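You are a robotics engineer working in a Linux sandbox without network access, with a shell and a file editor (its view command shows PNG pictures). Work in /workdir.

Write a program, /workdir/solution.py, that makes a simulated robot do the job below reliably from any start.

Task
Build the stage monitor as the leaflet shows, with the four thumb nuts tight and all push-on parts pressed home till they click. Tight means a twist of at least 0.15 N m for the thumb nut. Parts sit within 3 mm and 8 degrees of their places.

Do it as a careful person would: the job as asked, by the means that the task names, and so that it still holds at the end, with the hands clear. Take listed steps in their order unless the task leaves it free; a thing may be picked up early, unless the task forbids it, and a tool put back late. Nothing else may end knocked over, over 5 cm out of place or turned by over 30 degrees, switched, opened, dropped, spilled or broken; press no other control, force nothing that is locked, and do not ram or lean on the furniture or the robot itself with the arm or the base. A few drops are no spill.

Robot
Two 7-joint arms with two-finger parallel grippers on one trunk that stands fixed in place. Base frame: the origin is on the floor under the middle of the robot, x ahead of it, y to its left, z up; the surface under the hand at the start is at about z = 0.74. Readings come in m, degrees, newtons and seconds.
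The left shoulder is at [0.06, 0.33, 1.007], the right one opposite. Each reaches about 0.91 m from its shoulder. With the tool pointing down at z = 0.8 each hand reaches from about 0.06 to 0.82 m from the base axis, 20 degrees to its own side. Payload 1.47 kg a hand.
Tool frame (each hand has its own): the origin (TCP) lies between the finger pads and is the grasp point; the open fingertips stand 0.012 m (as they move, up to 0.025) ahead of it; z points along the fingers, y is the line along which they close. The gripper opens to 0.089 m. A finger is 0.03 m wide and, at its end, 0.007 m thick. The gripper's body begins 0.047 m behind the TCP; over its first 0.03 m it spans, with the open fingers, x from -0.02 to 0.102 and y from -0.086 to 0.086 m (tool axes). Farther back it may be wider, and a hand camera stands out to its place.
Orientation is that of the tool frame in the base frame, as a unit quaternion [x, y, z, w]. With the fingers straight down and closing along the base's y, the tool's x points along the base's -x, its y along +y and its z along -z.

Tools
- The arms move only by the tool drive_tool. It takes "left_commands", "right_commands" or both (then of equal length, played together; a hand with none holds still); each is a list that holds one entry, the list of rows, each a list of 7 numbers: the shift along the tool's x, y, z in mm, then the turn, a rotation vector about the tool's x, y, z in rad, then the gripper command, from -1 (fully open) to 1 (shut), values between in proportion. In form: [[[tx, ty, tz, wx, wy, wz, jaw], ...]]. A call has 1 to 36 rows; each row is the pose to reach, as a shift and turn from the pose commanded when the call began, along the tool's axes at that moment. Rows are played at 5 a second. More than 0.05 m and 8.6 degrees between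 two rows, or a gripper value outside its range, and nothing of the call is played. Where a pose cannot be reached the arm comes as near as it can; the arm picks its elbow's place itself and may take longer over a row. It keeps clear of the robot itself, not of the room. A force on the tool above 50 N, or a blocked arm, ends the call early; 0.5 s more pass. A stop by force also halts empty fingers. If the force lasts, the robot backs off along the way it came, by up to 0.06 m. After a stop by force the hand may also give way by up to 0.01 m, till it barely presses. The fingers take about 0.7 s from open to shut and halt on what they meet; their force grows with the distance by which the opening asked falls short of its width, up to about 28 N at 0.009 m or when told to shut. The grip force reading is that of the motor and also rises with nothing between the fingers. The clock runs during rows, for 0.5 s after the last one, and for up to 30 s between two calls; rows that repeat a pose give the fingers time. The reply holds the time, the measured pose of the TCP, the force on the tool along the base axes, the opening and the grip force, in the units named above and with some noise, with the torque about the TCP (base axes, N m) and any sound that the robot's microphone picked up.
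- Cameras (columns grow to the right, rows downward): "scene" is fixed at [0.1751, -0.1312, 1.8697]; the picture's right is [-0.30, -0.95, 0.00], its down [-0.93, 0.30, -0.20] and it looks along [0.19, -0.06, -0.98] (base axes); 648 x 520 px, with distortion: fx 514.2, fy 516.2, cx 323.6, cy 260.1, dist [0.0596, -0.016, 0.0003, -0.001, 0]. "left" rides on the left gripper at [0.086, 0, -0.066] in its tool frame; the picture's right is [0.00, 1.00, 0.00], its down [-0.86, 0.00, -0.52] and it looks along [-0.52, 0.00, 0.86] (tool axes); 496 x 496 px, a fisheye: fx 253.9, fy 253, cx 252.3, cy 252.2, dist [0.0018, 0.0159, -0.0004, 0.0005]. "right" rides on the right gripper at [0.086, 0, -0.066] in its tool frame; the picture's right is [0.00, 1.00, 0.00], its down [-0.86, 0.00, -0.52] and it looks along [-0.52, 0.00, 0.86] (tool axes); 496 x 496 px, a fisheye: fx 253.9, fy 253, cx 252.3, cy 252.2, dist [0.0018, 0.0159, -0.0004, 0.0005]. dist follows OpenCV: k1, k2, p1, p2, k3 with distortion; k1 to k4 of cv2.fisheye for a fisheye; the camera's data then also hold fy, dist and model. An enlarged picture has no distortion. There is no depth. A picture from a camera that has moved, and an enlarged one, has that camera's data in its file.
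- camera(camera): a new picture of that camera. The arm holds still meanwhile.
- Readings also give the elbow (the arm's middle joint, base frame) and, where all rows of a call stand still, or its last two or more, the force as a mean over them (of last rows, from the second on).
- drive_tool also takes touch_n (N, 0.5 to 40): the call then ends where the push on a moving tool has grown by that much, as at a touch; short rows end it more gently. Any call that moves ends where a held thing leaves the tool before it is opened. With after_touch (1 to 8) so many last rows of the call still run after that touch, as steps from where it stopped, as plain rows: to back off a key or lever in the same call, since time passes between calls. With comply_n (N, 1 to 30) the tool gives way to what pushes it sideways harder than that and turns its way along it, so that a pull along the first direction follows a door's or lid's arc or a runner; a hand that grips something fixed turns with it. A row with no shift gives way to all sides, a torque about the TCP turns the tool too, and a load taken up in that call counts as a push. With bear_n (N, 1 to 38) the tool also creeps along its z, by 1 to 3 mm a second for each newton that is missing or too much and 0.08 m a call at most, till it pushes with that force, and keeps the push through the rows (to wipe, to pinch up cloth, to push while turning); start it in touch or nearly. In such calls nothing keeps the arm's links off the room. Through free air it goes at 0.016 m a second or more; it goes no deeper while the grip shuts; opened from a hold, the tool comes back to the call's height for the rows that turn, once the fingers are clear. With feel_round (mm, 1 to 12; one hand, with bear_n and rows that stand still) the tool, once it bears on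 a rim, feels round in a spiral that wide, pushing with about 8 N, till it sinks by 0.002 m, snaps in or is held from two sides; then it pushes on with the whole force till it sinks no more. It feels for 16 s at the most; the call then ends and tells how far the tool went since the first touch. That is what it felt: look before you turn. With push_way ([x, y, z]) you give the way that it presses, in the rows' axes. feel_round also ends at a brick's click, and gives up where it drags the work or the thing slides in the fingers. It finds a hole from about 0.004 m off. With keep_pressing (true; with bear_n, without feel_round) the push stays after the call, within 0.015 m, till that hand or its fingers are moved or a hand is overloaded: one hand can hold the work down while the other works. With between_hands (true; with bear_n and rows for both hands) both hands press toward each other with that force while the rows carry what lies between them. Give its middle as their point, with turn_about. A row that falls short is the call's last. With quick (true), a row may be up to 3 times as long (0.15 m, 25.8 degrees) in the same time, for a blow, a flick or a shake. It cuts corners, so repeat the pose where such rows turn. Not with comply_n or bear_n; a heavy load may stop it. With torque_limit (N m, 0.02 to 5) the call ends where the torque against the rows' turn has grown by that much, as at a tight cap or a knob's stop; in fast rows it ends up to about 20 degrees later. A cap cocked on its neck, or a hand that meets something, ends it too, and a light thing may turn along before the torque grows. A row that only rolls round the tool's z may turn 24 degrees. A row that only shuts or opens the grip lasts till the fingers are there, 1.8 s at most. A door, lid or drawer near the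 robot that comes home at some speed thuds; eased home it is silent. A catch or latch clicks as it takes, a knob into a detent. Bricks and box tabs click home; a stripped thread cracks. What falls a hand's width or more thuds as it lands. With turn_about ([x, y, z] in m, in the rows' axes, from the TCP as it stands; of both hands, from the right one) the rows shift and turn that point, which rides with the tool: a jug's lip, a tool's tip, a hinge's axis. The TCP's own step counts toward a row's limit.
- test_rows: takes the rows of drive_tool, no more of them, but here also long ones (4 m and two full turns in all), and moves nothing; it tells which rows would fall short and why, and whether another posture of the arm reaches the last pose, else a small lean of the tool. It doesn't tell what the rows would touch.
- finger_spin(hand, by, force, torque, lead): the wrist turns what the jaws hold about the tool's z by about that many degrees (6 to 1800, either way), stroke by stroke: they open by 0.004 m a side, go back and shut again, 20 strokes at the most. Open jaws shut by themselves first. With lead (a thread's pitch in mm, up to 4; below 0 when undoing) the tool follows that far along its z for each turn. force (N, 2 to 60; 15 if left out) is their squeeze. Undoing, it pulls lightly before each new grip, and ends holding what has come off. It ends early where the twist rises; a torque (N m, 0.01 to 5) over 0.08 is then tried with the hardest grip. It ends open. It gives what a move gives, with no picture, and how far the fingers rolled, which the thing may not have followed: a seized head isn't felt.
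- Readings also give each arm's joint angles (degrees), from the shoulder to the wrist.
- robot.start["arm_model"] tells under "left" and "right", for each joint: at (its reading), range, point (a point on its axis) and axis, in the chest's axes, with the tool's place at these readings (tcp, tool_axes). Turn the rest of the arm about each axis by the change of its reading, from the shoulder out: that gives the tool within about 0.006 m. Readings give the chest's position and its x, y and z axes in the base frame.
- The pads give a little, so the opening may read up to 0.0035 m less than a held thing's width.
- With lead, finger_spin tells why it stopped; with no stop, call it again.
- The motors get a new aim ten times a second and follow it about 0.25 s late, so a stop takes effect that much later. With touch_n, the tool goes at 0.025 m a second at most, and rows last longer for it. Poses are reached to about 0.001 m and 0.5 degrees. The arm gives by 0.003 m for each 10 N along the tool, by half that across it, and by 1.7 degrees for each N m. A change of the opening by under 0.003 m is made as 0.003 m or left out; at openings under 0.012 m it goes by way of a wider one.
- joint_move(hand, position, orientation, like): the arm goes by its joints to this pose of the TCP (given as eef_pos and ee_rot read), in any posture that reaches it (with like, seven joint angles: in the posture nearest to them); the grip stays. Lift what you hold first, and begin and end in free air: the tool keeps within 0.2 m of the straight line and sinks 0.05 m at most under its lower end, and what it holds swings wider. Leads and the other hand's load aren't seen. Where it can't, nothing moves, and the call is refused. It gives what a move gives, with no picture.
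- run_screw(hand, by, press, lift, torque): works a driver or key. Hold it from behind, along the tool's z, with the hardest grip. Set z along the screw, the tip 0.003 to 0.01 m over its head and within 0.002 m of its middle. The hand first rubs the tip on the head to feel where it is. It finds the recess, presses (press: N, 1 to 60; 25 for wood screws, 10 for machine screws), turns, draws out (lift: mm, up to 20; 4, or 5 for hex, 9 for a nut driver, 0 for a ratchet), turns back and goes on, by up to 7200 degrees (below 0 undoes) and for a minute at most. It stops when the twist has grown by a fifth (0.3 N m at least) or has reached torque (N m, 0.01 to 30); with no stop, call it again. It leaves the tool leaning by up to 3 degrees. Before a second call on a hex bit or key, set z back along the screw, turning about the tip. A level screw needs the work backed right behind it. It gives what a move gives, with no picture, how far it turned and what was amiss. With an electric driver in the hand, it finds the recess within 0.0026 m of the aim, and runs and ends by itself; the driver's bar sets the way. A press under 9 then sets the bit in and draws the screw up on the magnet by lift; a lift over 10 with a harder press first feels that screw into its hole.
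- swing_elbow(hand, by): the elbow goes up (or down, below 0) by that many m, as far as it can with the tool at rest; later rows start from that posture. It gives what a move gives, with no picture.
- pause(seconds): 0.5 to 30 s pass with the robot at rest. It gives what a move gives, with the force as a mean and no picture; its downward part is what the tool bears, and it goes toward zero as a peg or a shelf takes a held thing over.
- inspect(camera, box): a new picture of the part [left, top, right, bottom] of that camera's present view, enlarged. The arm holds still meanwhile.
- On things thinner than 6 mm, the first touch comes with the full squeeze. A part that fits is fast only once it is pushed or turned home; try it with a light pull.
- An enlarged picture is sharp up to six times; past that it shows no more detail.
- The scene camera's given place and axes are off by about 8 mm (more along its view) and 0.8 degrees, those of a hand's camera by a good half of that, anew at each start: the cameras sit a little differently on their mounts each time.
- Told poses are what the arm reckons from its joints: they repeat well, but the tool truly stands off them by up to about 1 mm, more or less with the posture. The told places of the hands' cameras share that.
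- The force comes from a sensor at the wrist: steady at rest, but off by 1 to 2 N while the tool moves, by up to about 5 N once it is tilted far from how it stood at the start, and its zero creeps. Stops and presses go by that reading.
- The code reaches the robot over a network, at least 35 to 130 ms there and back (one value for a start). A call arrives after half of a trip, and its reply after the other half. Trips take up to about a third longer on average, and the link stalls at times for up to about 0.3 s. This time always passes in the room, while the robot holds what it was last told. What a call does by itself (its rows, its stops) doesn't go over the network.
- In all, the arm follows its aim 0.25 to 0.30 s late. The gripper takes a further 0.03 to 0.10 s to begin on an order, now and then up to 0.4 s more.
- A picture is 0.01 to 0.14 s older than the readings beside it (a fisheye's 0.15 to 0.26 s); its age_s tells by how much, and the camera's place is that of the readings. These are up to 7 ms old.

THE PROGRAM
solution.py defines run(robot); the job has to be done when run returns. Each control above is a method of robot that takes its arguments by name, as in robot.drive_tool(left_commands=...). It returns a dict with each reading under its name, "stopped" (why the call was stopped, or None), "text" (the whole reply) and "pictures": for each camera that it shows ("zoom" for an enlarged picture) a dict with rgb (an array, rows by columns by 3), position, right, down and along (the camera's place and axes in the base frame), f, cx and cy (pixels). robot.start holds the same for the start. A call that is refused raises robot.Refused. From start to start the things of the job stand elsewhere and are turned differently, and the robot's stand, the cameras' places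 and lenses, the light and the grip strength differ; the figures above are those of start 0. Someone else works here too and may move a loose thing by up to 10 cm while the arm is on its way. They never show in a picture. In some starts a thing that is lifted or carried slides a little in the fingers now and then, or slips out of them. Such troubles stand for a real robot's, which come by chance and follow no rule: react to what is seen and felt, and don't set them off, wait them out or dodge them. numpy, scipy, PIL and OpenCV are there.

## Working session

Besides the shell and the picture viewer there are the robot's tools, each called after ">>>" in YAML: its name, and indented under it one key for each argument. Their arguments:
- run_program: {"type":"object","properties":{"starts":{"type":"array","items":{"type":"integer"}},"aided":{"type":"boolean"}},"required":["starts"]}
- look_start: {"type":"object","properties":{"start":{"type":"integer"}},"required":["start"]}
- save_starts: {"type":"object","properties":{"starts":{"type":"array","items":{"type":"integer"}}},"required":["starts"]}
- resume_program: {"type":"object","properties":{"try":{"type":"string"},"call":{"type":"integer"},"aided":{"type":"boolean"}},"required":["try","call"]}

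Start 0 reads:
t: 0.0
left_eef_pos: [0.4634, -0.0111, 1.0453]
left_ee_rot: [-0.001, 1.0, -0.001, 0.001]
left_contact_force: [0.0, 0.0, 0.0]
left_ft_torque: [0.0, 0.0, 0.0]
left_finger_gap: 0.0888
left_finger_force: 0.0
left_joint angles: [25.2, 10.0, 16.7, 92.3, -2.9, 78.0, -137.6]
left_elbow: [0.1439, 0.274, 1.287]
right_eef_pos: [0.3556, -0.5333, 1.1258]
right_ee_rot: [0.001, 1.0, 0.0, 0.0]
right_contact_force: [0.0, 0.0, 0.0]
right_ft_torque: [0.0, 0.0, 0.0]
right_finger_gap: 0.0888
right_finger_force: 0.1
right_joint angles: [-55.8, -23.0, 16.1, 112.3, 6.2, 89.9, 139.1]
right_elbow: [0.034, -0.265, 1.296]
chest position: [0.0, -0.0001, 1.007]
chest axes: [[1.0, 0.0, 0.0], [0.0, 1.0, 0.0], [0.0, 0.0, 1.0]]
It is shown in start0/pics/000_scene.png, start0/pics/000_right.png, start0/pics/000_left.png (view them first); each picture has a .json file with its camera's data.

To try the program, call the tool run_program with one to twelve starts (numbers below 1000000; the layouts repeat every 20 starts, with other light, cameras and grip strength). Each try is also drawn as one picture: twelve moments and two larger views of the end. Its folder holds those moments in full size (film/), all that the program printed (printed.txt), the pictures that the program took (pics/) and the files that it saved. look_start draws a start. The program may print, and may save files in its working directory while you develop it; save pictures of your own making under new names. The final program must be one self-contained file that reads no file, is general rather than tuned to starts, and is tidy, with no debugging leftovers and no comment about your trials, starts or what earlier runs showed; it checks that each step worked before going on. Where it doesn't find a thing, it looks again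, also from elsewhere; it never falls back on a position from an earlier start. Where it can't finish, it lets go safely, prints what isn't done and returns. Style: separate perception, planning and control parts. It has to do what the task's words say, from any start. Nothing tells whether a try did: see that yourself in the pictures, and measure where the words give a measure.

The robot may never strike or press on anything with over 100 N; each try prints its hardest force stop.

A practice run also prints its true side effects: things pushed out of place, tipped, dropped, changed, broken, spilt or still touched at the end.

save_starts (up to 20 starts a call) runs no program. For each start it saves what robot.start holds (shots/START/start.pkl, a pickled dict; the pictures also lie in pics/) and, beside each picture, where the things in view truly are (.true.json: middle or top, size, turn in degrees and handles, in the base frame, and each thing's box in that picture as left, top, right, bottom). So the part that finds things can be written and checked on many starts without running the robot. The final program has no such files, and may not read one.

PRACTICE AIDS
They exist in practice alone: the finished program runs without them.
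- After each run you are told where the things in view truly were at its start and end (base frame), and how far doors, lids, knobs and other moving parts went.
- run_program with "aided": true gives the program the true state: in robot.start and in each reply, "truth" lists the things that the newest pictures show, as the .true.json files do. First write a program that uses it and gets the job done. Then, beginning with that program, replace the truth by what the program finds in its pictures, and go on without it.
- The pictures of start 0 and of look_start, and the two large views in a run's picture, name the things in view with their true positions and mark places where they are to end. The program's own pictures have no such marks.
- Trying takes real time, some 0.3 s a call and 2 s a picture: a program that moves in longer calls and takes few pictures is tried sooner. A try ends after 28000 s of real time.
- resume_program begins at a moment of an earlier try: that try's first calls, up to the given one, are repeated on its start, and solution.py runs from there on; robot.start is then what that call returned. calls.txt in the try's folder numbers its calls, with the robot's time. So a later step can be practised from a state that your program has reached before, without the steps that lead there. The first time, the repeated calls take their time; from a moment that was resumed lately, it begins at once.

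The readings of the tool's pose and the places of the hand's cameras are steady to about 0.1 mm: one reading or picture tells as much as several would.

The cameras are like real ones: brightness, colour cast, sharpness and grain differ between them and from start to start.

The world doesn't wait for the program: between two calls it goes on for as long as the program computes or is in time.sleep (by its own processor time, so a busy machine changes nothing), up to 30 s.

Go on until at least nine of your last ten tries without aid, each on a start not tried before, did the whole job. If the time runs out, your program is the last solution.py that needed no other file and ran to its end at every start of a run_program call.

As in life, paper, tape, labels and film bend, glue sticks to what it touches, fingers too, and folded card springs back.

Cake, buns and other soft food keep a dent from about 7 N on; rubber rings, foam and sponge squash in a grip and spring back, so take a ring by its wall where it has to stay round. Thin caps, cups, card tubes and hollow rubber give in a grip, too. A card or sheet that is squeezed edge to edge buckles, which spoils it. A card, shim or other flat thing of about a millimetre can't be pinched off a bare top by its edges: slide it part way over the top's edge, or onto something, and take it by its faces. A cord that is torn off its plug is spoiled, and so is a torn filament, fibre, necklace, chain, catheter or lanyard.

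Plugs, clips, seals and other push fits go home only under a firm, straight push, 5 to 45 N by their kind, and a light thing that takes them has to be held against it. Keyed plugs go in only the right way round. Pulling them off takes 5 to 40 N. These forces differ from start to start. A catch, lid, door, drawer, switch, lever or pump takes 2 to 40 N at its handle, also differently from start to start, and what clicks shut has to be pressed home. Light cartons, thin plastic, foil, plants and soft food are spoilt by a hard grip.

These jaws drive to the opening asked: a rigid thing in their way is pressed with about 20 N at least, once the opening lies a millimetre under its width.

```bash
cd /workdir; ls -laR . | head -50; cat start0/pics/*.json; nproc; free -g; python3 -V; pip list 2>/dev/null
```

```text
.:
total 16
drwxr-xr-x  4 agent agent 4096 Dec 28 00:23 .
drwxr-xr-x 22 root  root  4096 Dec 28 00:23 ..
drwxr-xr-x  2 agent agent 4096 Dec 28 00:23 pics
drwxr-xr-x  3 agent agent 4096 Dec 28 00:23 start0

./pics:
total 8
drwxr-xr-x 2 agent agent 4096 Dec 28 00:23 .
drwxr-xr-x 4 agent agent 4096 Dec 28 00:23 ..

./start0:
total 12
drwxr-xr-x 3 agent agent 4096 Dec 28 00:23 .
drwxr-xr-x 4 agent agent 4096 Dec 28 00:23 ..
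drwxr-xr-x 2 agent agent 4096 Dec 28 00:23 pics

./start0/pics:
total 1188
drwxr-xr-x 2 agent agent   4096 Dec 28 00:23 .
drwxr-xr-x 3 agent agent   4096 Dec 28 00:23 ..
-rw-r--r-- 1 agent agent    273 Jan  1  1970 000_left.json
-rw-r--r-- 1 agent agent 373871 Jan  1  1970 000_left.png
-rw-r--r-- 1 agent agent    272 Jan  1  1970 000_right.json
-rw-r--r-- 1 agent agent 321845 Jan  1  1970 000_right.png
-rw-r--r-- 1 agent agent    276 Jan  1  1970 000_scene.json
-rw-r--r-- 1 agent agent 491618 Jan  1  1970 000_scene.png
{"position": [0.3766, -0.0117, 1.1117], "right": [-0.0016, 1.0, -0.0003], "down": [0.8544, 0.0015, 0.5195], "along": [0.5195, 0.0006, -0.8545], "f": 253.9, "cx": 252.3, "cy": 252.2, "fy": 253.0, "dist": [0.0018, 0.0159, -0.0004, 0.0005], "model": "fisheye", "age_s": 0.194}{"position": [0.2692, -0.5333, 1.1915], "right": [0.0004, 1.0, 0.0014], "down": [0.8551, -0.0011, 0.5183], "along": [0.5183, 0.0009, -0.8551], "f": 253.9, "cx": 252.3, "cy": 252.2, "fy": 253.0, "dist": [0.0018, 0.0159, -0.0004, 0.0005], "model": "fisheye", "age_s": 0.232}{"position": [0.1751, -0.1312, 1.8697], "right": [-0.3048, -0.9524, 0.0], "down": [-0.9341, 0.2989, -0.1953], "along": [0.186, -0.0595, -0.9808], "f": 514.2, "cx": 323.6, "cy": 260.1, "fy": 516.2, "dist": [0.0596, -0.016, 0.0003, -0.001, 0], "model": "radial", "age_s": 0.029}2
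               total        used        free      shared  buff/cache   available
Mem:               3           0           3           0           0           3
Swap:              0           0           0
Python 3.13.15
```

View /workdir/start0/pics/000_scene.png

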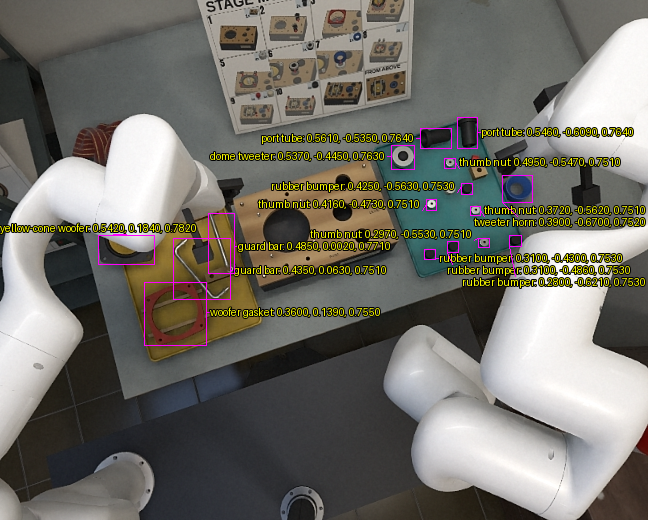

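View /workdir/start0/pics/000_left.png

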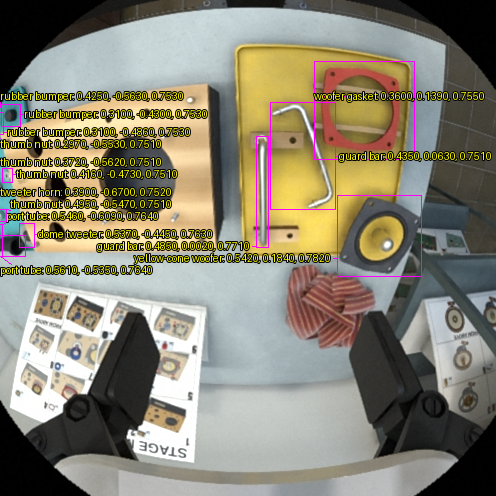

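View /workdir/start0/pics/000_right.png

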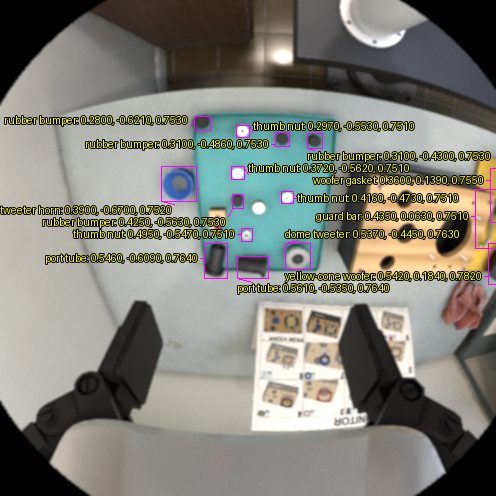

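>>> save_starts:
  starts: [0,1,2,3,4,5,6,7,8,9,10,11,12,13,14,15,16,17,18,19]

```text
shots/0: start.pkl, pics/000_scene.true.json, pics/000_right.true.json, pics/000_left.true.json
shots/1: start.pkl, pics/000_scene.true.json, pics/000_right.true.json, pics/000_left.true.json
shots/2: start.pkl, pics/000_scene.true.json, pics/000_right.true.json, pics/000_left.true.json
shots/3: start.pkl, pics/000_scene.true.json, pics/000_right.true.json, pics/000_left.true.json
shots/4: start.pkl, pics/000_scene.true.json, pics/000_right.true.json, pics/000_left.true.json
shots/5: start.pkl, pics/000_scene.true.json, pics/000_right.true.json, pics/000_left.true.json
shots/6: start.pkl, pics/000_scene.true.json, pics/000_right.true.json, pics/000_left.true.json
shots/7: start.pkl, pics/000_scene.true.json, pics/000_right.true.json, pics/000_left.true.json
shots/8: start.pkl, pics/000_scene.true.json, pics/000_right.true.json, pics/000_left.true.json
shots/9: start.pkl, pics/000_scene.true.json, pics/000_right.true.json, pics/000_left.true.json
shots/10: start.pkl, pics/000_scene.true.json, pics/000_right.true.json, pics/000_left.true.json
shots/11: start.pkl, pics/000_scene.true.json, pics/000_right.true.json, pics/000_left.true.json
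shots/12: start.pkl, pics/000_scene.true.json, pics/000_right.true.json, pics/000_left.true.json
shots/13: start.pkl, pics/000_scene.true.json, pics/000_right.true.json, pics/000_left.true.json
shots/14: start.pkl, pics/000_scene.true.json, pics/000_right.true.json, pics/000_left.true.json
shots/15: start.pkl, pics/000_scene.true.json, pics/000_right.true.json, pics/000_left.true.json
shots/16: start.pkl, pics/000_scene.true.json, pics/000_right.true.json, pics/000_left.true.json
shots/17: start.pkl, pics/000_scene.true.json, pics/000_right.true.json, pics/000_left.true.json
shots/18: start.pkl, pics/000_scene.true.json, pics/000_right.true.json, pics/000_left.true.json
shots/19: start.pkl, pics/000_scene.true.json, pics/000_right.true.json, pics/000_left.true.json
```

```bash
cd /workdir; ls -R shots | head -40; python3 -c "
import numpy, scipy, cv2, PIL; print(numpy.__version__, scipy.__version__, cv2.__version__, PIL.__version__)"; python3 -c "import matplotlib; print(matplotlib.__version__)"; which gcc g++ cc
```

```text
shots:
0
1
10
11
12
13
14
15
16
17
18
19
2
3
4
5
6
7
8
9

shots/0:
pics
start.pkl

shots/0/pics:
000_left.json
000_left.png
000_left.true.json
000_right.json
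000_right.png
000_right.true.json
000_scene.json
000_scene.png
000_scene.true.json

shots/1:
pics
start.pkl
2.3.5 1.16.1 4.12.0 12.3.0Traceback (most recent call last):
  File "<string>", line 1, in <module>
    import matplotlib; print(matplotlib.__version__)
    ^^^^^^^^^^^^^^^^^
ModuleNotFoundError: No module named 'matplotlib'
which: no gcc in (/usr/local/sbin:/usr/local/bin:/usr/sbin:/usr/bin:/sbin:/bin)
which: no g++ in (/usr/local/sbin:/usr/local/bin:/usr/sbin:/usr/bin:/sbin:/bin)
which: no cc in (/usr/local/sbin:/usr/local/bin:/usr/sbin:/usr/bin:/sbin:/bin)
```

```bash
cd /workdir; cat shots/0/pics/000_scene.true.json; echo; python3 -c "
import pickle
s=pickle.load(open('shots/0/start.pkl','rb'))
for k,v in s.items():
    if k=='pictures':
        for c,p in v.items(): print(c,{a:(b if a!='rgb' else b.shape) for a,b in p.items()})
    else: print(k,v)
"
python3 -c "
from PIL import Image
for g in range(0,20,4):
    im=Image.new('RGB',(648*2,520*2))
    for i in range(4):
        im.paste(Image.open(f'shots/{g+i}/pics/000_scene.png'),((i%2)*648,(i//2)*520))
    im.save(f'/tmp/sc{g}.png')
"
```

```text
{"time_s": 0.0, "things": [{"name": "woofer gasket", "centre": [0.36, 0.139, 0.755], "size": [0.114, 0.114, 0.005], "yaw": -88.0, "tilt": 0, "foot_top_z": [0.753, 0.758], "box": [144, 282, 206, 345]}, {"name": "yellow-cone woofer", "centre": [0.542, 0.184, 0.782], "size": [0.114, 0.114, 0.074], "yaw": 74.0, "tilt": 0, "foot_top_z": [0.745, 0.819], "box": [98, 235, 154, 264]}, {"name": "dome tweeter", "centre": [0.537, -0.445, 0.763], "size": [0.05, 0.05, 0.035], "yaw": -90.0, "tilt": 0, "foot_top_z": [0.745, 0.78], "box": [391, 145, 414, 169]}, {"name": "port tube", "centre": [0.561, -0.535, 0.764], "size": [0.042, 0.042, 0.059], "yaw": -94.0, "tilt": 84, "foot_top_z":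 [0.74, 0.788], "box": [420, 128, 451, 148]}, {"name": "port tube", "centre": [0.546, -0.609, 0.764], "size": [0.042, 0.042, 0.059], "yaw": 167.0, "tilt": 84, "foot_top_z": [0.74, 0.788], "box": [457, 117, 477, 148]}, {"name": "thumb nut", "centre": [0.416, -0.473, 0.751], "size": [0.021, 0.02, 0.013], "yaw": -49.0, "tilt": 0, "foot_top_z": [0.745, 0.758], "box": [426, 199, 436, 210]}, {"name": "thumb nut", "centre": [0.297, -0.553, 0.751], "size": [0.021, 0.02, 0.013], "yaw": -41.0, "tilt": 0, "foot_top_z": [0.745, 0.758], "box": [478, 238, 489, 247]}, {"name": "thumb nut", "centre": [0.372, -0.562, 0.751], "size": [0.021, 0.02, 0.013], "yaw": 29.0, "tilt": 0, "foot_top_z": [0.745, 0.758], "box": [470, 206, 480, 215]}, {"name": "thumb nut", "centre": [0.495, -0.547, 0.751], "size": [0.021, 0.02, 0.013], "yaw": -12.0, "tilt": 0, "foot_top_z": [0.745, 0.758], "box": [444, 158, 455, 168]}, {"name": "tweeter horn", "centre": [0.39, -0.67, 0.752], "size": [0.058, 0.058, 0.024], "yaw": -9.0, "tilt": 0, "foot_top_z": [0.74, 0.764], "box": [502, 175, 532, 202]}, {"name": "guard bar", "centre": [0.435, 0.063, 0.751], "size": [0.014, 0.158, 0.046], "yaw": 113.0, "tilt": 94, "foot_top_z": [0.743, 0.76], "box": [173, 238, 230, 299]}, {"name": "guard bar", "centre": [0.485, 0.002, 0.771], "size": [0.014, 0.158, 0.046], "yaw": -88.0, "tilt": 0, "foot_top_z": [0.748, 0.794], "box": [208, 213, 234, 273]}, {"name": "rubber bumper", "centre": [0.31, -0.43, 0.753], "size": [0.022, 0.021, 0.016], "yaw": -90.0, "tilt": 0, "foot_top_z": [0.745, 0.761], "box": [424, 249, 435, 259]}, {"name": "rubber bumper", "centre": [0.31, -0.486, 0.753], "size": [0.022, 0.021, 0.016], "yaw": -90.0, "tilt": 0, "foot_top_z": [0.745, 0.761], "box": [447, 241, 458, 252]}, {"name": "rubber bumper", "centre": [0.425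, -0.563, 0.753], "size": [0.022, 0.021, 0.016], "yaw": 146.0, "tilt": 0, "foot_top_z": [0.745, 0.761], "box": [461, 183, 472, 194]}, {"name": "rubber bumper", "centre": [0.28, -0.621, 0.753], "size": [0.022, 0.021, 0.016], "yaw": -123.0, "tilt": 0, "foot_top_z": [0.745, 0.761], "box": [509, 235, 521, 246]}]}
stopped None
text t: 0.0
left_eef_pos: [0.4634, -0.0111, 1.0453]
left_ee_rot: [-0.001, 1.0, -0.001, 0.001]
left_contact_force: [0.0, 0.0, 0.0]
left_ft_torque: [0.0, 0.0, 0.0]
left_finger_gap: 0.0888
left_finger_force: 0.0
left_joint angles: [25.2, 10.0, 16.7, 92.3, -2.9, 78.0, -137.6]
left_elbow: [0.1439, 0.274, 1.287]
right_eef_pos: [0.3556, -0.5333, 1.1258]
right_ee_rot: [0.001, 1.0, 0.0, 0.0]
right_contact_force: [0.0, 0.0, 0.0]
right_ft_torque: [0.0, 0.0, 0.0]
right_finger_gap: 0.0888
right_finger_force: 0.1
right_joint angles: [-55.8, -23.0, 16.1, 112.3, 6.2, 89.9, 139.1]
right_elbow: [0.034, -0.265, 1.296]
chest position: [0.0, -0.0001, 1.007]
chest axes: [[1.0, 0.0, 0.0], [0.0, 1.0, 0.0], [0.0, 0.0, 1.0]]
t 0.0
left_eef_pos [0.4634, -0.0111, 1.0453]
left_ee_rot [-0.001, 1.0, -0.001, 0.001]
left_contact_force [0.0, 0.0, 0.0]
left_ft_torque [0.0, 0.0, 0.0]
left_finger_gap 0.0888
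left_finger_force 0.0
left_joint angles [25.2, 10.0, 16.7, 92.3, -2.9, 78.0, -137.6]
left_elbow [0.1439, 0.274, 1.287]
right_eef_pos [0.3556, -0.5333, 1.1258]
right_ee_rot [0.001, 1.0, 0.0, 0.0]
right_contact_force [0.0, 0.0, 0.0]
right_ft_torque [0.0, 0.0, 0.0]
right_finger_gap 0.0888
right_finger_force 0.1
right_joint angles [-55.8, -23.0, 16.1, 112.3, 6.2, 89.9, 139.1]
right_elbow [0.034, -0.265, 1.296]
chest position [0.0, -0.0001, 1.007]
chest axes [[1.0, 0.0, 0.0], [0.0, 1.0, 0.0], [0.0, 0.0, 1.0]]
scene {'position': array([ 0.1751, -0.1312,  1.8697]), 'right': array([-0.3048, -0.9524,  0.    ]), 'down': array([-0.9341,  0.2989, -0.1953]), 'along': array([ 0.186 , -0.0595, -0.9808]), 'f': 514.2, 'cx': 323.6, 'cy': 260.1, 'fy': 516.2, 'dist': array([ 0.0596, -0.016 ,  0.0003, -0.001 ,  0.    ]), 'model': 'radial', 'age_s': 0.029, 'rgb': (520, 648, 3)}
right {'position': array([ 0.2692, -0.5333,  1.1915]), 'right': array([4.0e-04, 1.0e+00, 1.4e-03]), 'down': array([ 0.8551, -0.0011,  0.5183]), 'along': array([ 0.5183,  0.0009, -0.8551]), 'f': 253.9, 'cx': 252.3, 'cy': 252.2, 'fy': 253.0, 'dist': array([ 0.0018,  0.0159, -0.0004,  0.0005]), 'model': 'fisheye', 'age_s': 0.232, 'rgb': (496, 496, 3)}
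left {'position': array([ 0.3766, -0.0117,  1.1117]), 'right': array([-1.6e-03,  1.0e+00, -3.0e-04]), 'down': array([0.8544, 0.0015, 0.5195]), 'along': array([ 5.195e-01,  6.000e-04, -8.545e-01]), 'f': 253.9, 'cx': 252.3, 'cy': 252.2, 'fy': 253.0, 'dist': array([ 0.0018,  0.0159, -0.0004,  0.0005]), 'model': 'fisheye', 'age_s': 0.194, 'rgb': (496, 496, 3)}
arm_model {'left': {'at': [25.19, 9.98, 16.74, 92.35, -2.92, 77.99, -137.65], 'range': [[-175.0, 175.0], [-116.0, 118.0], [-175.0, 175.0], [-3.0, 181.0], [-175.0, 175.0], [-95.0, 178.0], [-175.0, 175.0]], 'point': [[0.06, 0.33, 0.0], [0.06, 0.33, 0.0], [0.106, 0.3084, 0.2886], [0.1443, 0.2736, 0.2798], [0.4067, 0.0403, 0.2849], [0.4067, 0.0403, 0.2849], [0.4631, -0.0109, 0.1881]], 'axis': [[0.0, 0.0, -1.0], [0.4256, 0.9049, 0.0], [-0.1569, 0.0738, -0.9849], [0.6642, 0.7459, -0.0499], [-0.7239, 0.6584, 0.2063], [0.6729, 0.7398, 0.0], [-0.0013, 0.0012, 1.0]], 'slides': [False, False, False, False, False, False, False], 'tcp': [0.4633, -0.0111, 0.0383], 'tool_axes': [[-1.0, -0.0011, -0.0013], [-0.0011, 1.0, -0.0012], [0.0013, -0.0012, -1.0]]}, 'right': {'at': [-55.78, -23.03, 16.09, 112.34, 6.25, 89.89, 139.12], 'range': [[-175.0, 175.0], [-116.0, 118.0], [-175.0, 175.0], [-3.0, 181.0], [-175.0, 175.0], [-95.0, 178.0], [-175.0, 175.0]], 'point': [[0.06, -0.33, 0.0], [0.06, -0.33, 0.0], [-0.0045, -0.2352, 0.2696], [0.0337, -0.2654, 0.2894], [0.2981, -0.4836, 0.3657], [0.2981, -0.4836, 0.3657], [0.3555, -0.5333, 0.2687]], 'axis': [[0.0, 0.0, 1.0], [0.8269, 0.5623, 0.0], [-0.22, 0.3235, 0.9203], [0.6511, 0.7512, -0.1084], [0.7555, -0.6552, -0.0021], [0.6552, 0.7555, 0.0004], [0.0002, 0.0004, -1.0]], 'slides': [False, False, False, False, False, False, False], 'tcp': [0.3555, -0.5333, 0.1189], 'tool_axes': [[-1.0, 0.001, -0.0002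], [0.001, 1.0, 0.0004], [0.0002, 0.0004, -1.0]]}}
```

View /tmp/sc0.png

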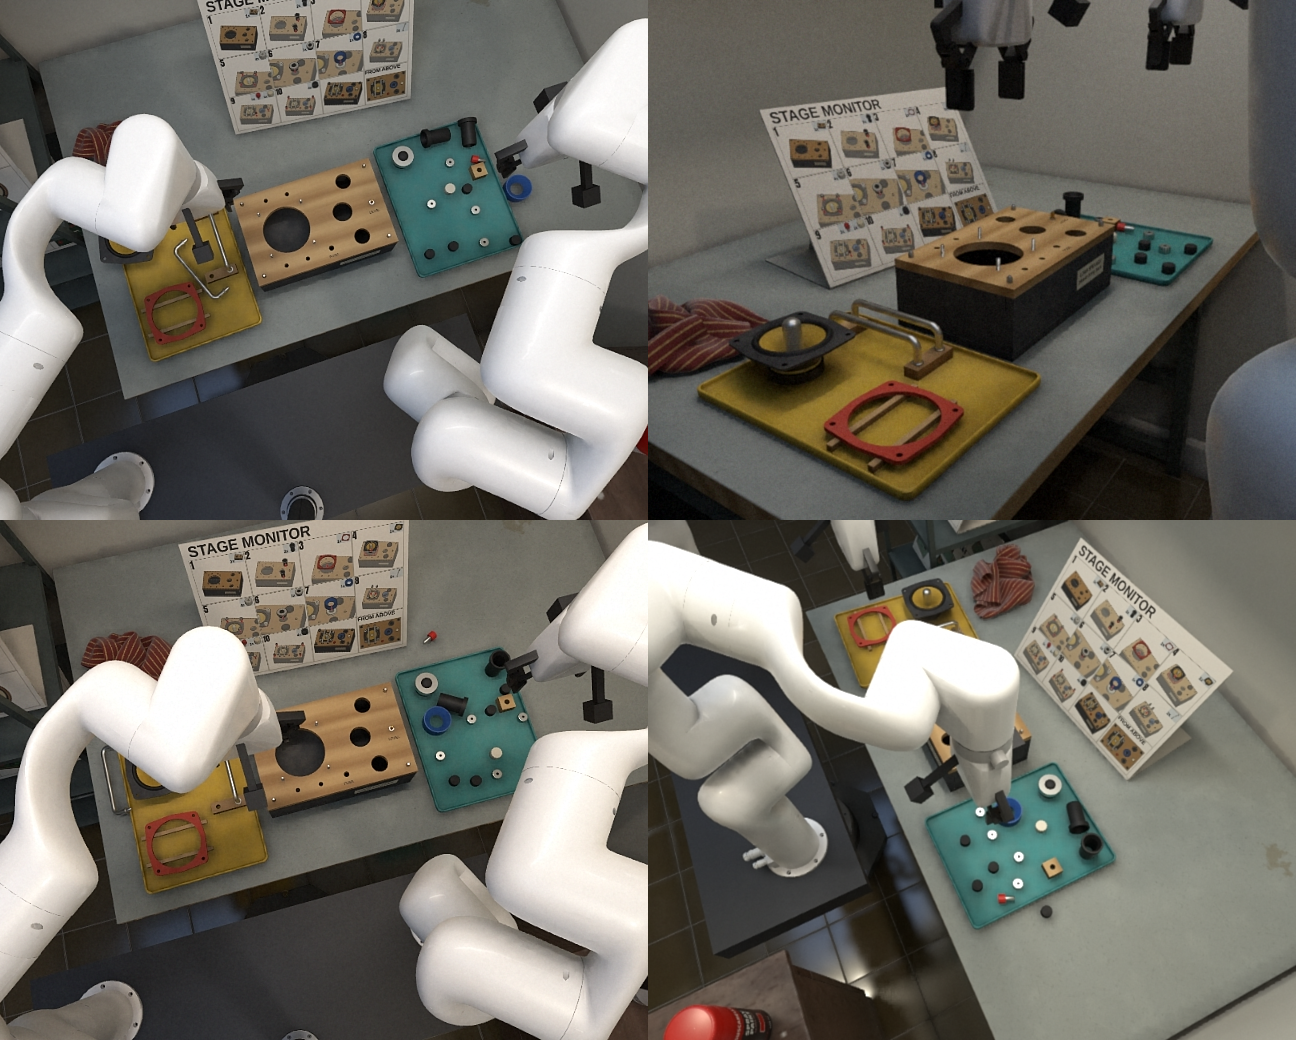

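View /tmp/sc4.png

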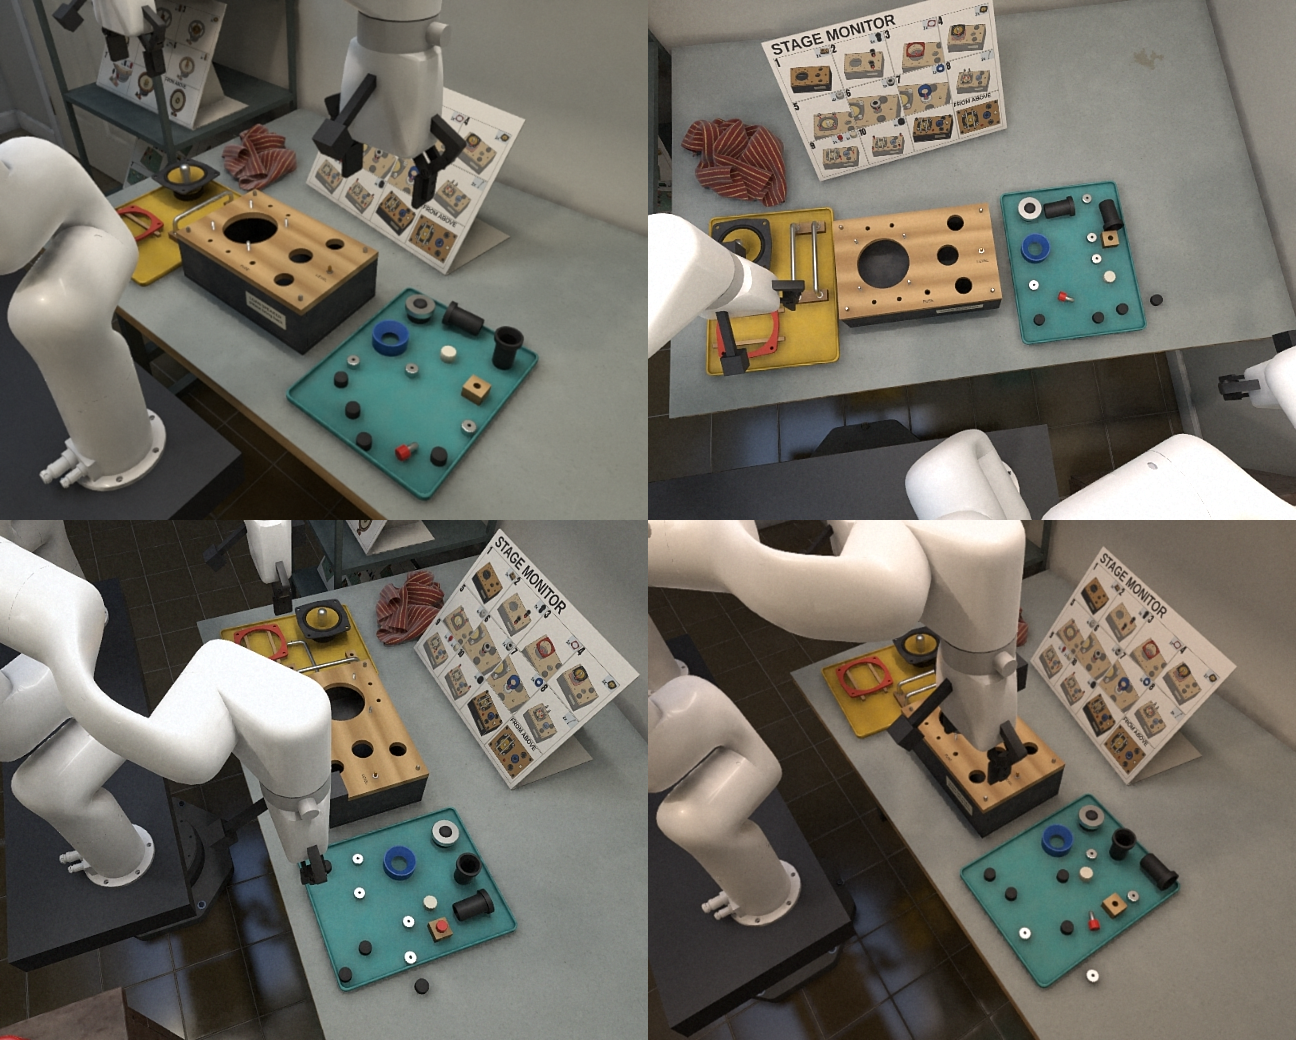

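```bash
cd /workdir; python3 -c "
import json,pickle
for s in range(20):
    st=pickle.load(open(f'shots/{s}/start.pkl','rb'))
    T={}
    for c in ['scene','left','right']:
        for t in json.load(open(f'shots/{s}/pics/000_{c}.true.json'))['things']:
            T[(t['name'],tuple(t['centre']))]=t
    print('START',s,st['left_eef_pos'],st['right_eef_pos'],st['chest position'], st['pictures']['scene']['position'], st['pictures']['left']['f'], st['pictures']['left']['rgb'].shape,st['pictures']['left']['model'])
    for k in sorted(T):
        t=T[k]
        if t['name'] in('thumb nut','rubber bumper') and t['tilt']==0: continue
        print('   ',t['name'][:12],t['centre'],t['yaw'],t['tilt'],t['foot_top_z'])
    print('   n',len(T))
"
```

```text
START 0 [0.4634, -0.0111, 1.0453] [0.3556, -0.5333, 1.1258] [0.0, -0.0001, 1.007] [ 0.1751 -0.1312  1.8697] 253.9 (496, 496, 3) fisheye
    dome tweeter [0.537, -0.445, 0.763] -90.0 0 [0.745, 0.78]
    guard bar [0.435, 0.063, 0.751] 113.0 94 [0.743, 0.76]
    guard bar [0.485, 0.002, 0.771] -88.0 0 [0.748, 0.794]
    port tube [0.546, -0.609, 0.764] 167.0 84 [0.74, 0.788]
    port tube [0.561, -0.535, 0.764] -94.0 84 [0.74, 0.788]
    tweeter horn [0.39, -0.67, 0.752] -9.0 0 [0.74, 0.764]
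    woofer gaske [0.36, 0.139, 0.755] -88.0 0 [0.753, 0.758]
    yellow-cone  [0.542, 0.184, 0.782] 74.0 0 [0.745, 0.819]
   n 16
START 1 [0.4623, -0.0213, 1.074] [0.4101, -0.4282, 1.0813] [-0.0002, -0.0001, 1.0071] [0.0569 0.5724 1.1569] 253.9 (496, 496, 3) fisheye
    dome tweeter [0.637, -0.445, 0.763] -90.0 0 [0.745, 0.78]
    guard bar [0.593, -0.003, 0.771] -90.0 0 [0.748, 0.794]
    guard bar [0.593, 0.039, 0.771] -90.0 0 [0.748, 0.794]
    port tube [0.637, -0.6, 0.774] -90.0 0 [0.745, 0.804]
    port tube [0.644, -0.549, 0.764] -155.0 84 [0.734, 0.794]
    tweeter horn [0.56, -0.457, 0.757] 31.0 0 [0.745, 0.769]
    woofer gaske [0.472, 0.137, 0.755] -90.0 0 [0.753, 0.758]
    yellow-cone  [0.643, 0.121, 0.782] 86.0 0 [0.745, 0.819]
   n 16
START 2 [0.3864, -0.0634, 1.1215] [0.3844, -0.5127, 1.1143] [-0.0, -0.0002, 1.0068] [ 0.1473 -0.1094  1.8475] 253.9 (496, 496, 3) fisheye
    dome tweeter [0.537, -0.445, 0.763] -90.0 0 [0.745, 0.78]
    guard bar [0.466, 0.004, 0.771] -89.0 0 [0.748, 0.794]
    guard bar [0.507, 0.237, 0.752] 91.0 110 [0.738, 0.767]
    port tube [0.482, -0.487, 0.763] -33.0 84 [0.734, 0.792]
    port tube [0.537, -0.6, 0.774] -90.0 0 [0.745, 0.804]
    tweeter horn [0.455, -0.445, 0.757] -90.0 0 [0.745, 0.769]
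    woofer gaske [0.344, 0.143, 0.755] -89.0 0 [0.753, 0.758]
    yellow-cone  [0.496, 0.145, 0.782] -89.0 0 [0.745, 0.819]
   n 16
START 3 [0.3905, -0.0308, 1.0648] [0.3925, -0.5067, 1.0435] [-0.0, -0.0001, 1.0069] [ 0.2569 -0.7865  1.7108] 253.9 (496, 496, 3) fisheye
    dome tweeter [0.587, -0.445, 0.763] -90.0 0 [0.745, 0.78]
    guard bar [0.522, 0.004, 0.771] -94.0 0 [0.748, 0.794]
    guard bar [0.524, 0.046, 0.771] -94.0 0 [0.748, 0.794]
    port tube [0.587, -0.6, 0.774] -90.0 0 [0.745, 0.804]
    port tube [0.603, -0.529, 0.764] 153.0 84 [0.731, 0.796]
    tweeter horn [0.482, -0.456, 0.757] -91.0 0 [0.745, 0.769]
    woofer gaske [0.41, 0.152, 0.755] -94.0 0 [0.753, 0.758]
    yellow-cone  [0.561, 0.142, 0.782] -94.0 0 [0.745, 0.819]
   n 16
START 4 [0.3914, -0.0161, 1.1059] [0.3591, -0.5306, 1.1063] [-0.0002, 0.0003, 1.007] [-0.1132 -0.8579  1.4384] 253.9 (496, 496, 3) fisheye
    dome tweeter [0.537, -0.495, 0.763] -90.0 0 [0.745, 0.78]
    guard bar [0.478, -0.05, 0.771] -90.0 0 [0.748, 0.794]
    guard bar [0.478, -0.008, 0.771] -90.0 0 [0.748, 0.794]
    port tube [0.537, -0.65, 0.774] -90.0 0 [0.745, 0.804]
    port tube [0.562, -0.565, 0.764] -81.0 84 [0.74, 0.788]
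    tweeter horn [0.455, -0.495, 0.757] -90.0 0 [0.745, 0.769]
    woofer gaske [0.357, 0.09, 0.755] -90.0 0 [0.753, 0.758]
    yellow-cone  [0.525, 0.106, 0.782] 92.0 0 [0.745, 0.819]
   n 16
START 5 [0.3902, -0.0326, 1.0568] [0.1867, -0.71, 1.0894] [0.0001, 0.0001, 1.0072] [ 0.1843 -0.3116  1.8561] 253.9 (496, 496, 3) fisheye
    dome tweeter [0.587, -0.495, 0.763] -90.0 0 [0.745, 0.78]
    guard bar [0.537, -0.056, 0.771] -91.0 0 [0.748, 0.794]
    guard bar [0.538, -0.014, 0.771] -91.0 0 [0.748, 0.794]
    port tube [0.554, -0.659, 0.764] 84.0 84 [0.732, 0.795]
    port tube [0.582, -0.557, 0.764] 30.0 84 [0.736, 0.792]
    tweeter horn [0.505, -0.495, 0.757] -90.0 0 [0.745, 0.769]
    woofer gaske [0.419, 0.087, 0.755] -91.0 0 [0.753, 0.758]
    yellow-cone  [0.571, 0.083, 0.782] -91.0 0 [0.745, 0.819]
   n 16
START 6 [0.4561, -0.0746, 1.0378] [0.3548, -0.5499, 1.0314] [0.0, -0.0001, 1.0069] [ 0.2843 -0.8527  1.6585] 253.9 (496, 496, 3) fisheye
    dome tweeter [0.637, -0.495, 0.763] -90.0 0 [0.745, 0.78]
    guard bar [0.528, 0.008, 0.751] 0.0 94 [0.743, 0.76]
    guard bar [0.563, -0.046, 0.771] -92.0 0 [0.748, 0.794]
    port tube [0.622, -0.633, 0.764] -179.0 84 [0.74, 0.788]
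    port tube [0.637, -0.575, 0.774] -90.0 0 [0.745, 0.804]
    tweeter horn [0.538, -0.518, 0.757] 157.0 0 [0.745, 0.769]
    woofer gaske [0.446, 0.098, 0.755] -92.0 0 [0.753, 0.758]
    yellow-cone  [0.598, 0.093, 0.782] -92.0 0 [0.745, 0.819]
   n 16
START 7 [0.4621, -0.0239, 1.0387] [0.3767, -0.5272, 1.1282] [0.0001, -0.0, 1.007] [ 0.1285 -0.881   1.6332] 253.9 (496, 496, 3) fisheye
    dome tweeter [0.637, -0.545, 0.763] -90.0 0 [0.745, 0.78]
    guard bar [0.566, -0.088, 0.771] -95.0 0 [0.748, 0.794]
    guard bar [0.57, -0.046, 0.771] -95.0 0 [0.748, 0.794]
    port tube [0.637, -0.625, 0.774] -90.0 0 [0.745, 0.804]
    port tube [0.663, -0.695, 0.764] 86.0 84 [0.74, 0.788]
    tweeter horn [0.555, -0.545, 0.757] -90.0 0 [0.745, 0.769]
    woofer gaske [0.459, 0.063, 0.755] -95.0 0 [0.753, 0.758]
    yellow-cone  [0.61, 0.049, 0.782] -95.0 0 [0.745, 0.819]
   n 16
START 8 [0.4612, -0.0402, 0.9982] [0.4523, -0.4791, 1.0917] [0.0001, 0.0001, 1.0068] [-0.1193 -0.661   1.5766] 253.9 (496, 496, 3) fisheye
    dome tweeter [0.537, -0.395, 0.763] -90.0 0 [0.745, 0.78]
    guard bar [0.477, 0.093, 0.771] -89.0 0 [0.748, 0.794]
    guard bar [0.478, 0.051, 0.771] -89.0 0 [0.748, 0.794]
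    port tube [0.537, -0.55, 0.774] -90.0 0 [0.745, 0.804]
    port tube [0.537, -0.475, 0.774] -90.0 0 [0.745, 0.804]
    tweeter horn [0.455, -0.395, 0.757] -90.0 0 [0.745, 0.769]
    woofer gaske [0.353, 0.188, 0.755] -89.0 0 [0.753, 0.758]
    yellow-cone  [0.518, 0.217, 0.782] 101.0 0 [0.745, 0.819]
   n 16
START 9 [0.4943, -0.0159, 1.0538] [0.3167, -0.4612, 1.0595] [-0.0001, -0.0001, 1.0071] [ 0.1894 -0.7987  1.6239] 253.9 (496, 496, 3) fisheye
    dome tweeter [0.637, -0.445, 0.763] -90.0 0 [0.745, 0.78]
    guard bar [0.586, 0.006, 0.771] -94.0 0 [0.748, 0.794]
    guard bar [0.589, 0.048, 0.771] -94.0 0 [0.748, 0.794]
    port tube [0.609, -0.604, 0.764] 148.0 84 [0.74, 0.788]
    port tube [0.637, -0.525, 0.774] -90.0 0 [0.745, 0.804]
    tweeter horn [0.555, -0.445, 0.757] -90.0 0 [0.745, 0.769]
    woofer gaske [0.474, 0.153, 0.755] -94.0 0 [0.753, 0.758]
    yellow-cone  [0.626, 0.144, 0.782] -94.0 0 [0.745, 0.819]
   n 16
START 10 [0.4629, -0.0069, 1.0768] [0.4025, -0.498, 1.095] [0.0002, 0.0, 1.0071] [-0.2581 -0.688   1.4235] 253.9 (496, 496, 3) fisheye
    dome tweeter [0.587, -0.445, 0.763] -90.0 0 [0.745, 0.78]
    guard bar [0.544, 0.011, 0.771] -91.0 0 [0.748, 0.794]
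    guard bar [0.544, 0.053, 0.771] -91.0 0 [0.748, 0.794]
    port tube [0.587, -0.6, 0.774] -90.0 0 [0.745, 0.804]
    port tube [0.587, -0.525, 0.774] -90.0 0 [0.745, 0.804]
    tweeter horn [0.495, -0.471, 0.757] 0.0 0 [0.745, 0.769]
    woofer gaske [0.424, 0.152, 0.755] -91.0 0 [0.753, 0.758]
    yellow-cone  [0.576, 0.151, 0.782] -91.0 0 [0.745, 0.819]
   n 16
START 11 [0.4623, -0.0219, 1.0997] [0.1868, -0.7099, 1.0311] [0.0001, 0.0001, 1.007] [-0.2795 -0.7697  1.4486] 253.9 (496, 496, 3) fisheye
    dome tweeter [0.537, -0.395, 0.763] -90.0 0 [0.745, 0.78]
    guard bar [0.456, 0.059, 0.771] -96.0 0 [0.748, 0.794]
    guard bar [0.46, 0.101, 0.771] -96.0 0 [0.748, 0.794]
    port tube [0.537, -0.55, 0.774] -90.0 0 [0.745, 0.804]
    port tube [0.545, -0.489, 0.764] 5.0 84 [0.74, 0.788]
    tweeter horn [0.386, -0.406, 0.757] 21.0 0 [0.745, 0.769]
    woofer gaske [0.349, 0.21, 0.755] -96.0 0 [0.753, 0.758]
    yellow-cone  [0.5, 0.195, 0.782] -96.0 0 [0.745, 0.819]
   n 16
START 12 [0.461, -0.0429, 0.9984] [0.4522, -0.4857, 1.0862] [0.0, 0.0002, 1.007] [ 0.0731 -0.3947  2.1814] 253.9 (496, 496, 3) fisheye
    dome tweeter [0.537, -0.445, 0.763] -90.0 0 [0.745, 0.78]
    guard bar [0.458, 0.005, 0.771] -94.0 0 [0.748, 0.794]
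    guard bar [0.461, 0.047, 0.771] -94.0 0 [0.748, 0.794]
    port tube [0.537, -0.6, 0.774] -90.0 0 [0.745, 0.804]
    port tube [0.537, -0.525, 0.774] -90.0 0 [0.745, 0.804]
    tweeter horn [0.455, -0.445, 0.757] -90.0 0 [0.745, 0.769]
    woofer gaske [0.347, 0.154, 0.755] -94.0 0 [0.753, 0.758]
    yellow-cone  [0.509, 0.172, 0.782] -173.0 0 [0.745, 0.819]
   n 16
START 13 [0.462, -0.0236, 1.0624] [0.1861, -0.7102, 1.0538] [0.0001, 0.0, 1.007] [-0.0338 -0.0346  1.4851] 253.9 (496, 496, 3) fisheye
    dome tweeter [0.537, -0.545, 0.763] -90.0 0 [0.745, 0.78]
    guard bar [0.477, -0.099, 0.771] -94.0 0 [0.748, 0.794]
    guard bar [0.481, -0.057, 0.771] -94.0 0 [0.748, 0.794]
    port tube [0.534, -0.648, 0.763] -163.0 84 [0.734, 0.792]
    port tube [0.546, -0.712, 0.764] -82.0 84 [0.737, 0.79]
    tweeter horn [0.454, -0.567, 0.757] -105.0 0 [0.745, 0.769]
    woofer gaske [0.367, 0.05, 0.755] -94.0 0 [0.753, 0.758]
    yellow-cone  [0.55, 0.045, 0.782] -172.0 0 [0.745, 0.819]
   n 16
START 14 [0.455, -0.0834, 1.0364] [0.187, -0.7106, 1.0962] [0.0001, -0.0002, 1.0069] [ 0.1666 -0.2498  1.8964] 253.9 (496, 496, 3) fisheye
    dome tweeter [0.537, -0.445, 0.763] -90.0 0 [0.745, 0.78]
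    guard bar [0.471, 0.05, 0.771] -88.0 0 [0.748, 0.794]
    guard bar [0.472, 0.008, 0.771] -88.0 0 [0.748, 0.794]
    port tube [0.518, -0.537, 0.764] -179.0 84 [0.74, 0.788]
    port tube [0.537, -0.6, 0.774] -90.0 0 [0.745, 0.804]
    tweeter horn [0.468, -0.458, 0.757] 175.0 0 [0.745, 0.769]
    woofer gaske [0.347, 0.144, 0.755] -88.0 0 [0.753, 0.758]
    yellow-cone  [0.502, 0.168, 0.782] 24.0 0 [0.745, 0.819]
   n 16
START 15 [0.4623, -0.0264, 1.072] [0.1868, -0.7101, 1.1134] [0.0, -0.0001, 1.0069] [-0.3251 -0.7696  1.4648] 253.9 (496, 496, 3) fisheye
    dome tweeter [0.537, -0.545, 0.763] -90.0 0 [0.745, 0.78]
    guard bar [0.453, -0.089, 0.771] -95.0 0 [0.748, 0.794]
    guard bar [0.456, -0.047, 0.771] -95.0 0 [0.748, 0.794]
    port tube [0.496, -0.721, 0.767] 93.0 92 [0.743, 0.791]
    port tube [0.639, -0.735, 0.759] -18.0 84 [0.726, 0.791]
    tweeter horn [0.455, -0.545, 0.757] -90.0 0 [0.745, 0.769]
    woofer gaske [0.343, 0.06, 0.755] -95.0 0 [0.753, 0.758]
    yellow-cone  [0.495, 0.048, 0.782] -95.0 0 [0.745, 0.819]
   n 16
START 16 [0.4598, -0.0519, 0.9988] [0.4009, -0.4998, 1.0355] [0.0, -0.0, 1.0071] [ 0.2086 -0.7397  1.7017] 253.9 (496, 496, 3) fisheye
    dome tweeter [0.537, -0.445, 0.763] -90.0 0 [0.745, 0.78]
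    guard bar [0.47, 0.011, 0.771] -90.0 0 [0.748, 0.794]
    guard bar [0.47, 0.053, 0.771] -90.0 0 [0.748, 0.794]
    port tube [0.537, -0.525, 0.774] -90.0 0 [0.745, 0.804]
    port tube [0.549, -0.605, 0.764] 11.0 84 [0.74, 0.788]
    tweeter horn [0.455, -0.445, 0.757] -90.0 0 [0.745, 0.769]
    woofer gaske [0.349, 0.151, 0.755] -90.0 0 [0.753, 0.758]
    yellow-cone  [0.499, 0.182, 0.782] 171.0 0 [0.745, 0.819]
   n 16
START 17 [0.4547, -0.0853, 1.0255] [0.4508, -0.4747, 1.0644] [-0.0, -0.0, 1.0069] [-0.0251 -0.0279  1.4916] 253.9 (496, 496, 3) fisheye
    dome tweeter [0.637, -0.495, 0.763] -90.0 0 [0.745, 0.78]
    guard bar [0.57, -0.039, 0.771] -90.0 0 [0.748, 0.794]
    guard bar [0.57, 0.003, 0.771] -90.0 0 [0.748, 0.794]
    port tube [0.637, -0.575, 0.774] -90.0 0 [0.745, 0.804]
    port tube [0.652, -0.646, 0.764] 103.0 84 [0.74, 0.788]
    tweeter horn [0.555, -0.495, 0.757] -90.0 0 [0.745, 0.769]
    woofer gaske [0.449, 0.101, 0.755] -90.0 0 [0.753, 0.758]
    yellow-cone  [0.603, 0.133, 0.782] -106.0 0 [0.745, 0.819]
   n 16
START 18 [0.462, -0.0316, 0.9981] [0.3726, -0.5175, 1.1099] [0.0, 0.0, 1.0069] [0.1821 0.509  1.9421] 253.9 (496, 496, 3) fisheye
    dome tweeter [0.587, -0.495, 0.763] -90.0 0 [0.745, 0.78]
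    guard bar [0.514, -0.015, 0.771] -90.0 0 [0.748, 0.794]
    guard bar [0.515, -0.057, 0.771] -90.0 0 [0.748, 0.794]
    port tube [0.563, -0.642, 0.764] 10.0 84 [0.731, 0.796]
    port tube [0.597, -0.555, 0.764] 142.0 84 [0.732, 0.795]
    tweeter horn [0.505, -0.495, 0.757] -90.0 0 [0.745, 0.769]
    woofer gaske [0.393, 0.082, 0.755] -90.0 0 [0.753, 0.758]
    yellow-cone  [0.563, 0.091, 0.782] 44.0 0 [0.745, 0.819]
   n 16
START 19 [0.462, -0.029, 1.0519] [0.34, -0.4937, 1.1277] [0.0, 0.0, 1.0071] [ 0.1114 -0.7418  1.7195] 253.9 (496, 496, 3) fisheye
    dome tweeter [0.587, -0.445, 0.763] -90.0 0 [0.745, 0.78]
    guard bar [0.522, 0.052, 0.771] -88.0 0 [0.748, 0.794]
    guard bar [0.523, 0.01, 0.771] -88.0 0 [0.748, 0.794]
    port tube [0.581, -0.505, 0.764] 166.0 84 [0.732, 0.796]
    port tube [0.587, -0.6, 0.774] -90.0 0 [0.745, 0.804]
    tweeter horn [0.505, -0.445, 0.757] -90.0 0 [0.745, 0.769]
    woofer gaske [0.399, 0.146, 0.755] -88.0 0 [0.753, 0.758]
    yellow-cone  [0.551, 0.151, 0.782] -88.0 0 [0.745, 0.819]
   n 16
```

```bash
cd /workdir; cat > solution.py <<'EOF'
import numpy as np
from PIL import Image
def run(robot):
    def z(cam, box, name):
        r = robot.inspect(camera=cam, box=box)
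        p = r['pictures']['zoom']
        print(name, p['rgb'].shape, {k:v for k,v in p.items() if k!='rgb'})
        Image.fromarray(p['rgb']).save(name+'.png')
        return r
    r=z('scene',[105,0,370,185],'leaf_all')
    print(r['text']); print(r.keys())
    k=0
    for y in (30,75,115):
        for x in (130,190,240,295):
            z('scene',[x-5,y-25+ (0 if x<200 else -15),x+85,y+65+(0 if x<200 else -15)],'leaf_%02d'%k); k+=1
    z('scene',[180,190,370,335],'cab')
    z('scene',[345,170,510,350],'tray')
EOF
```

```text
(no output)
```

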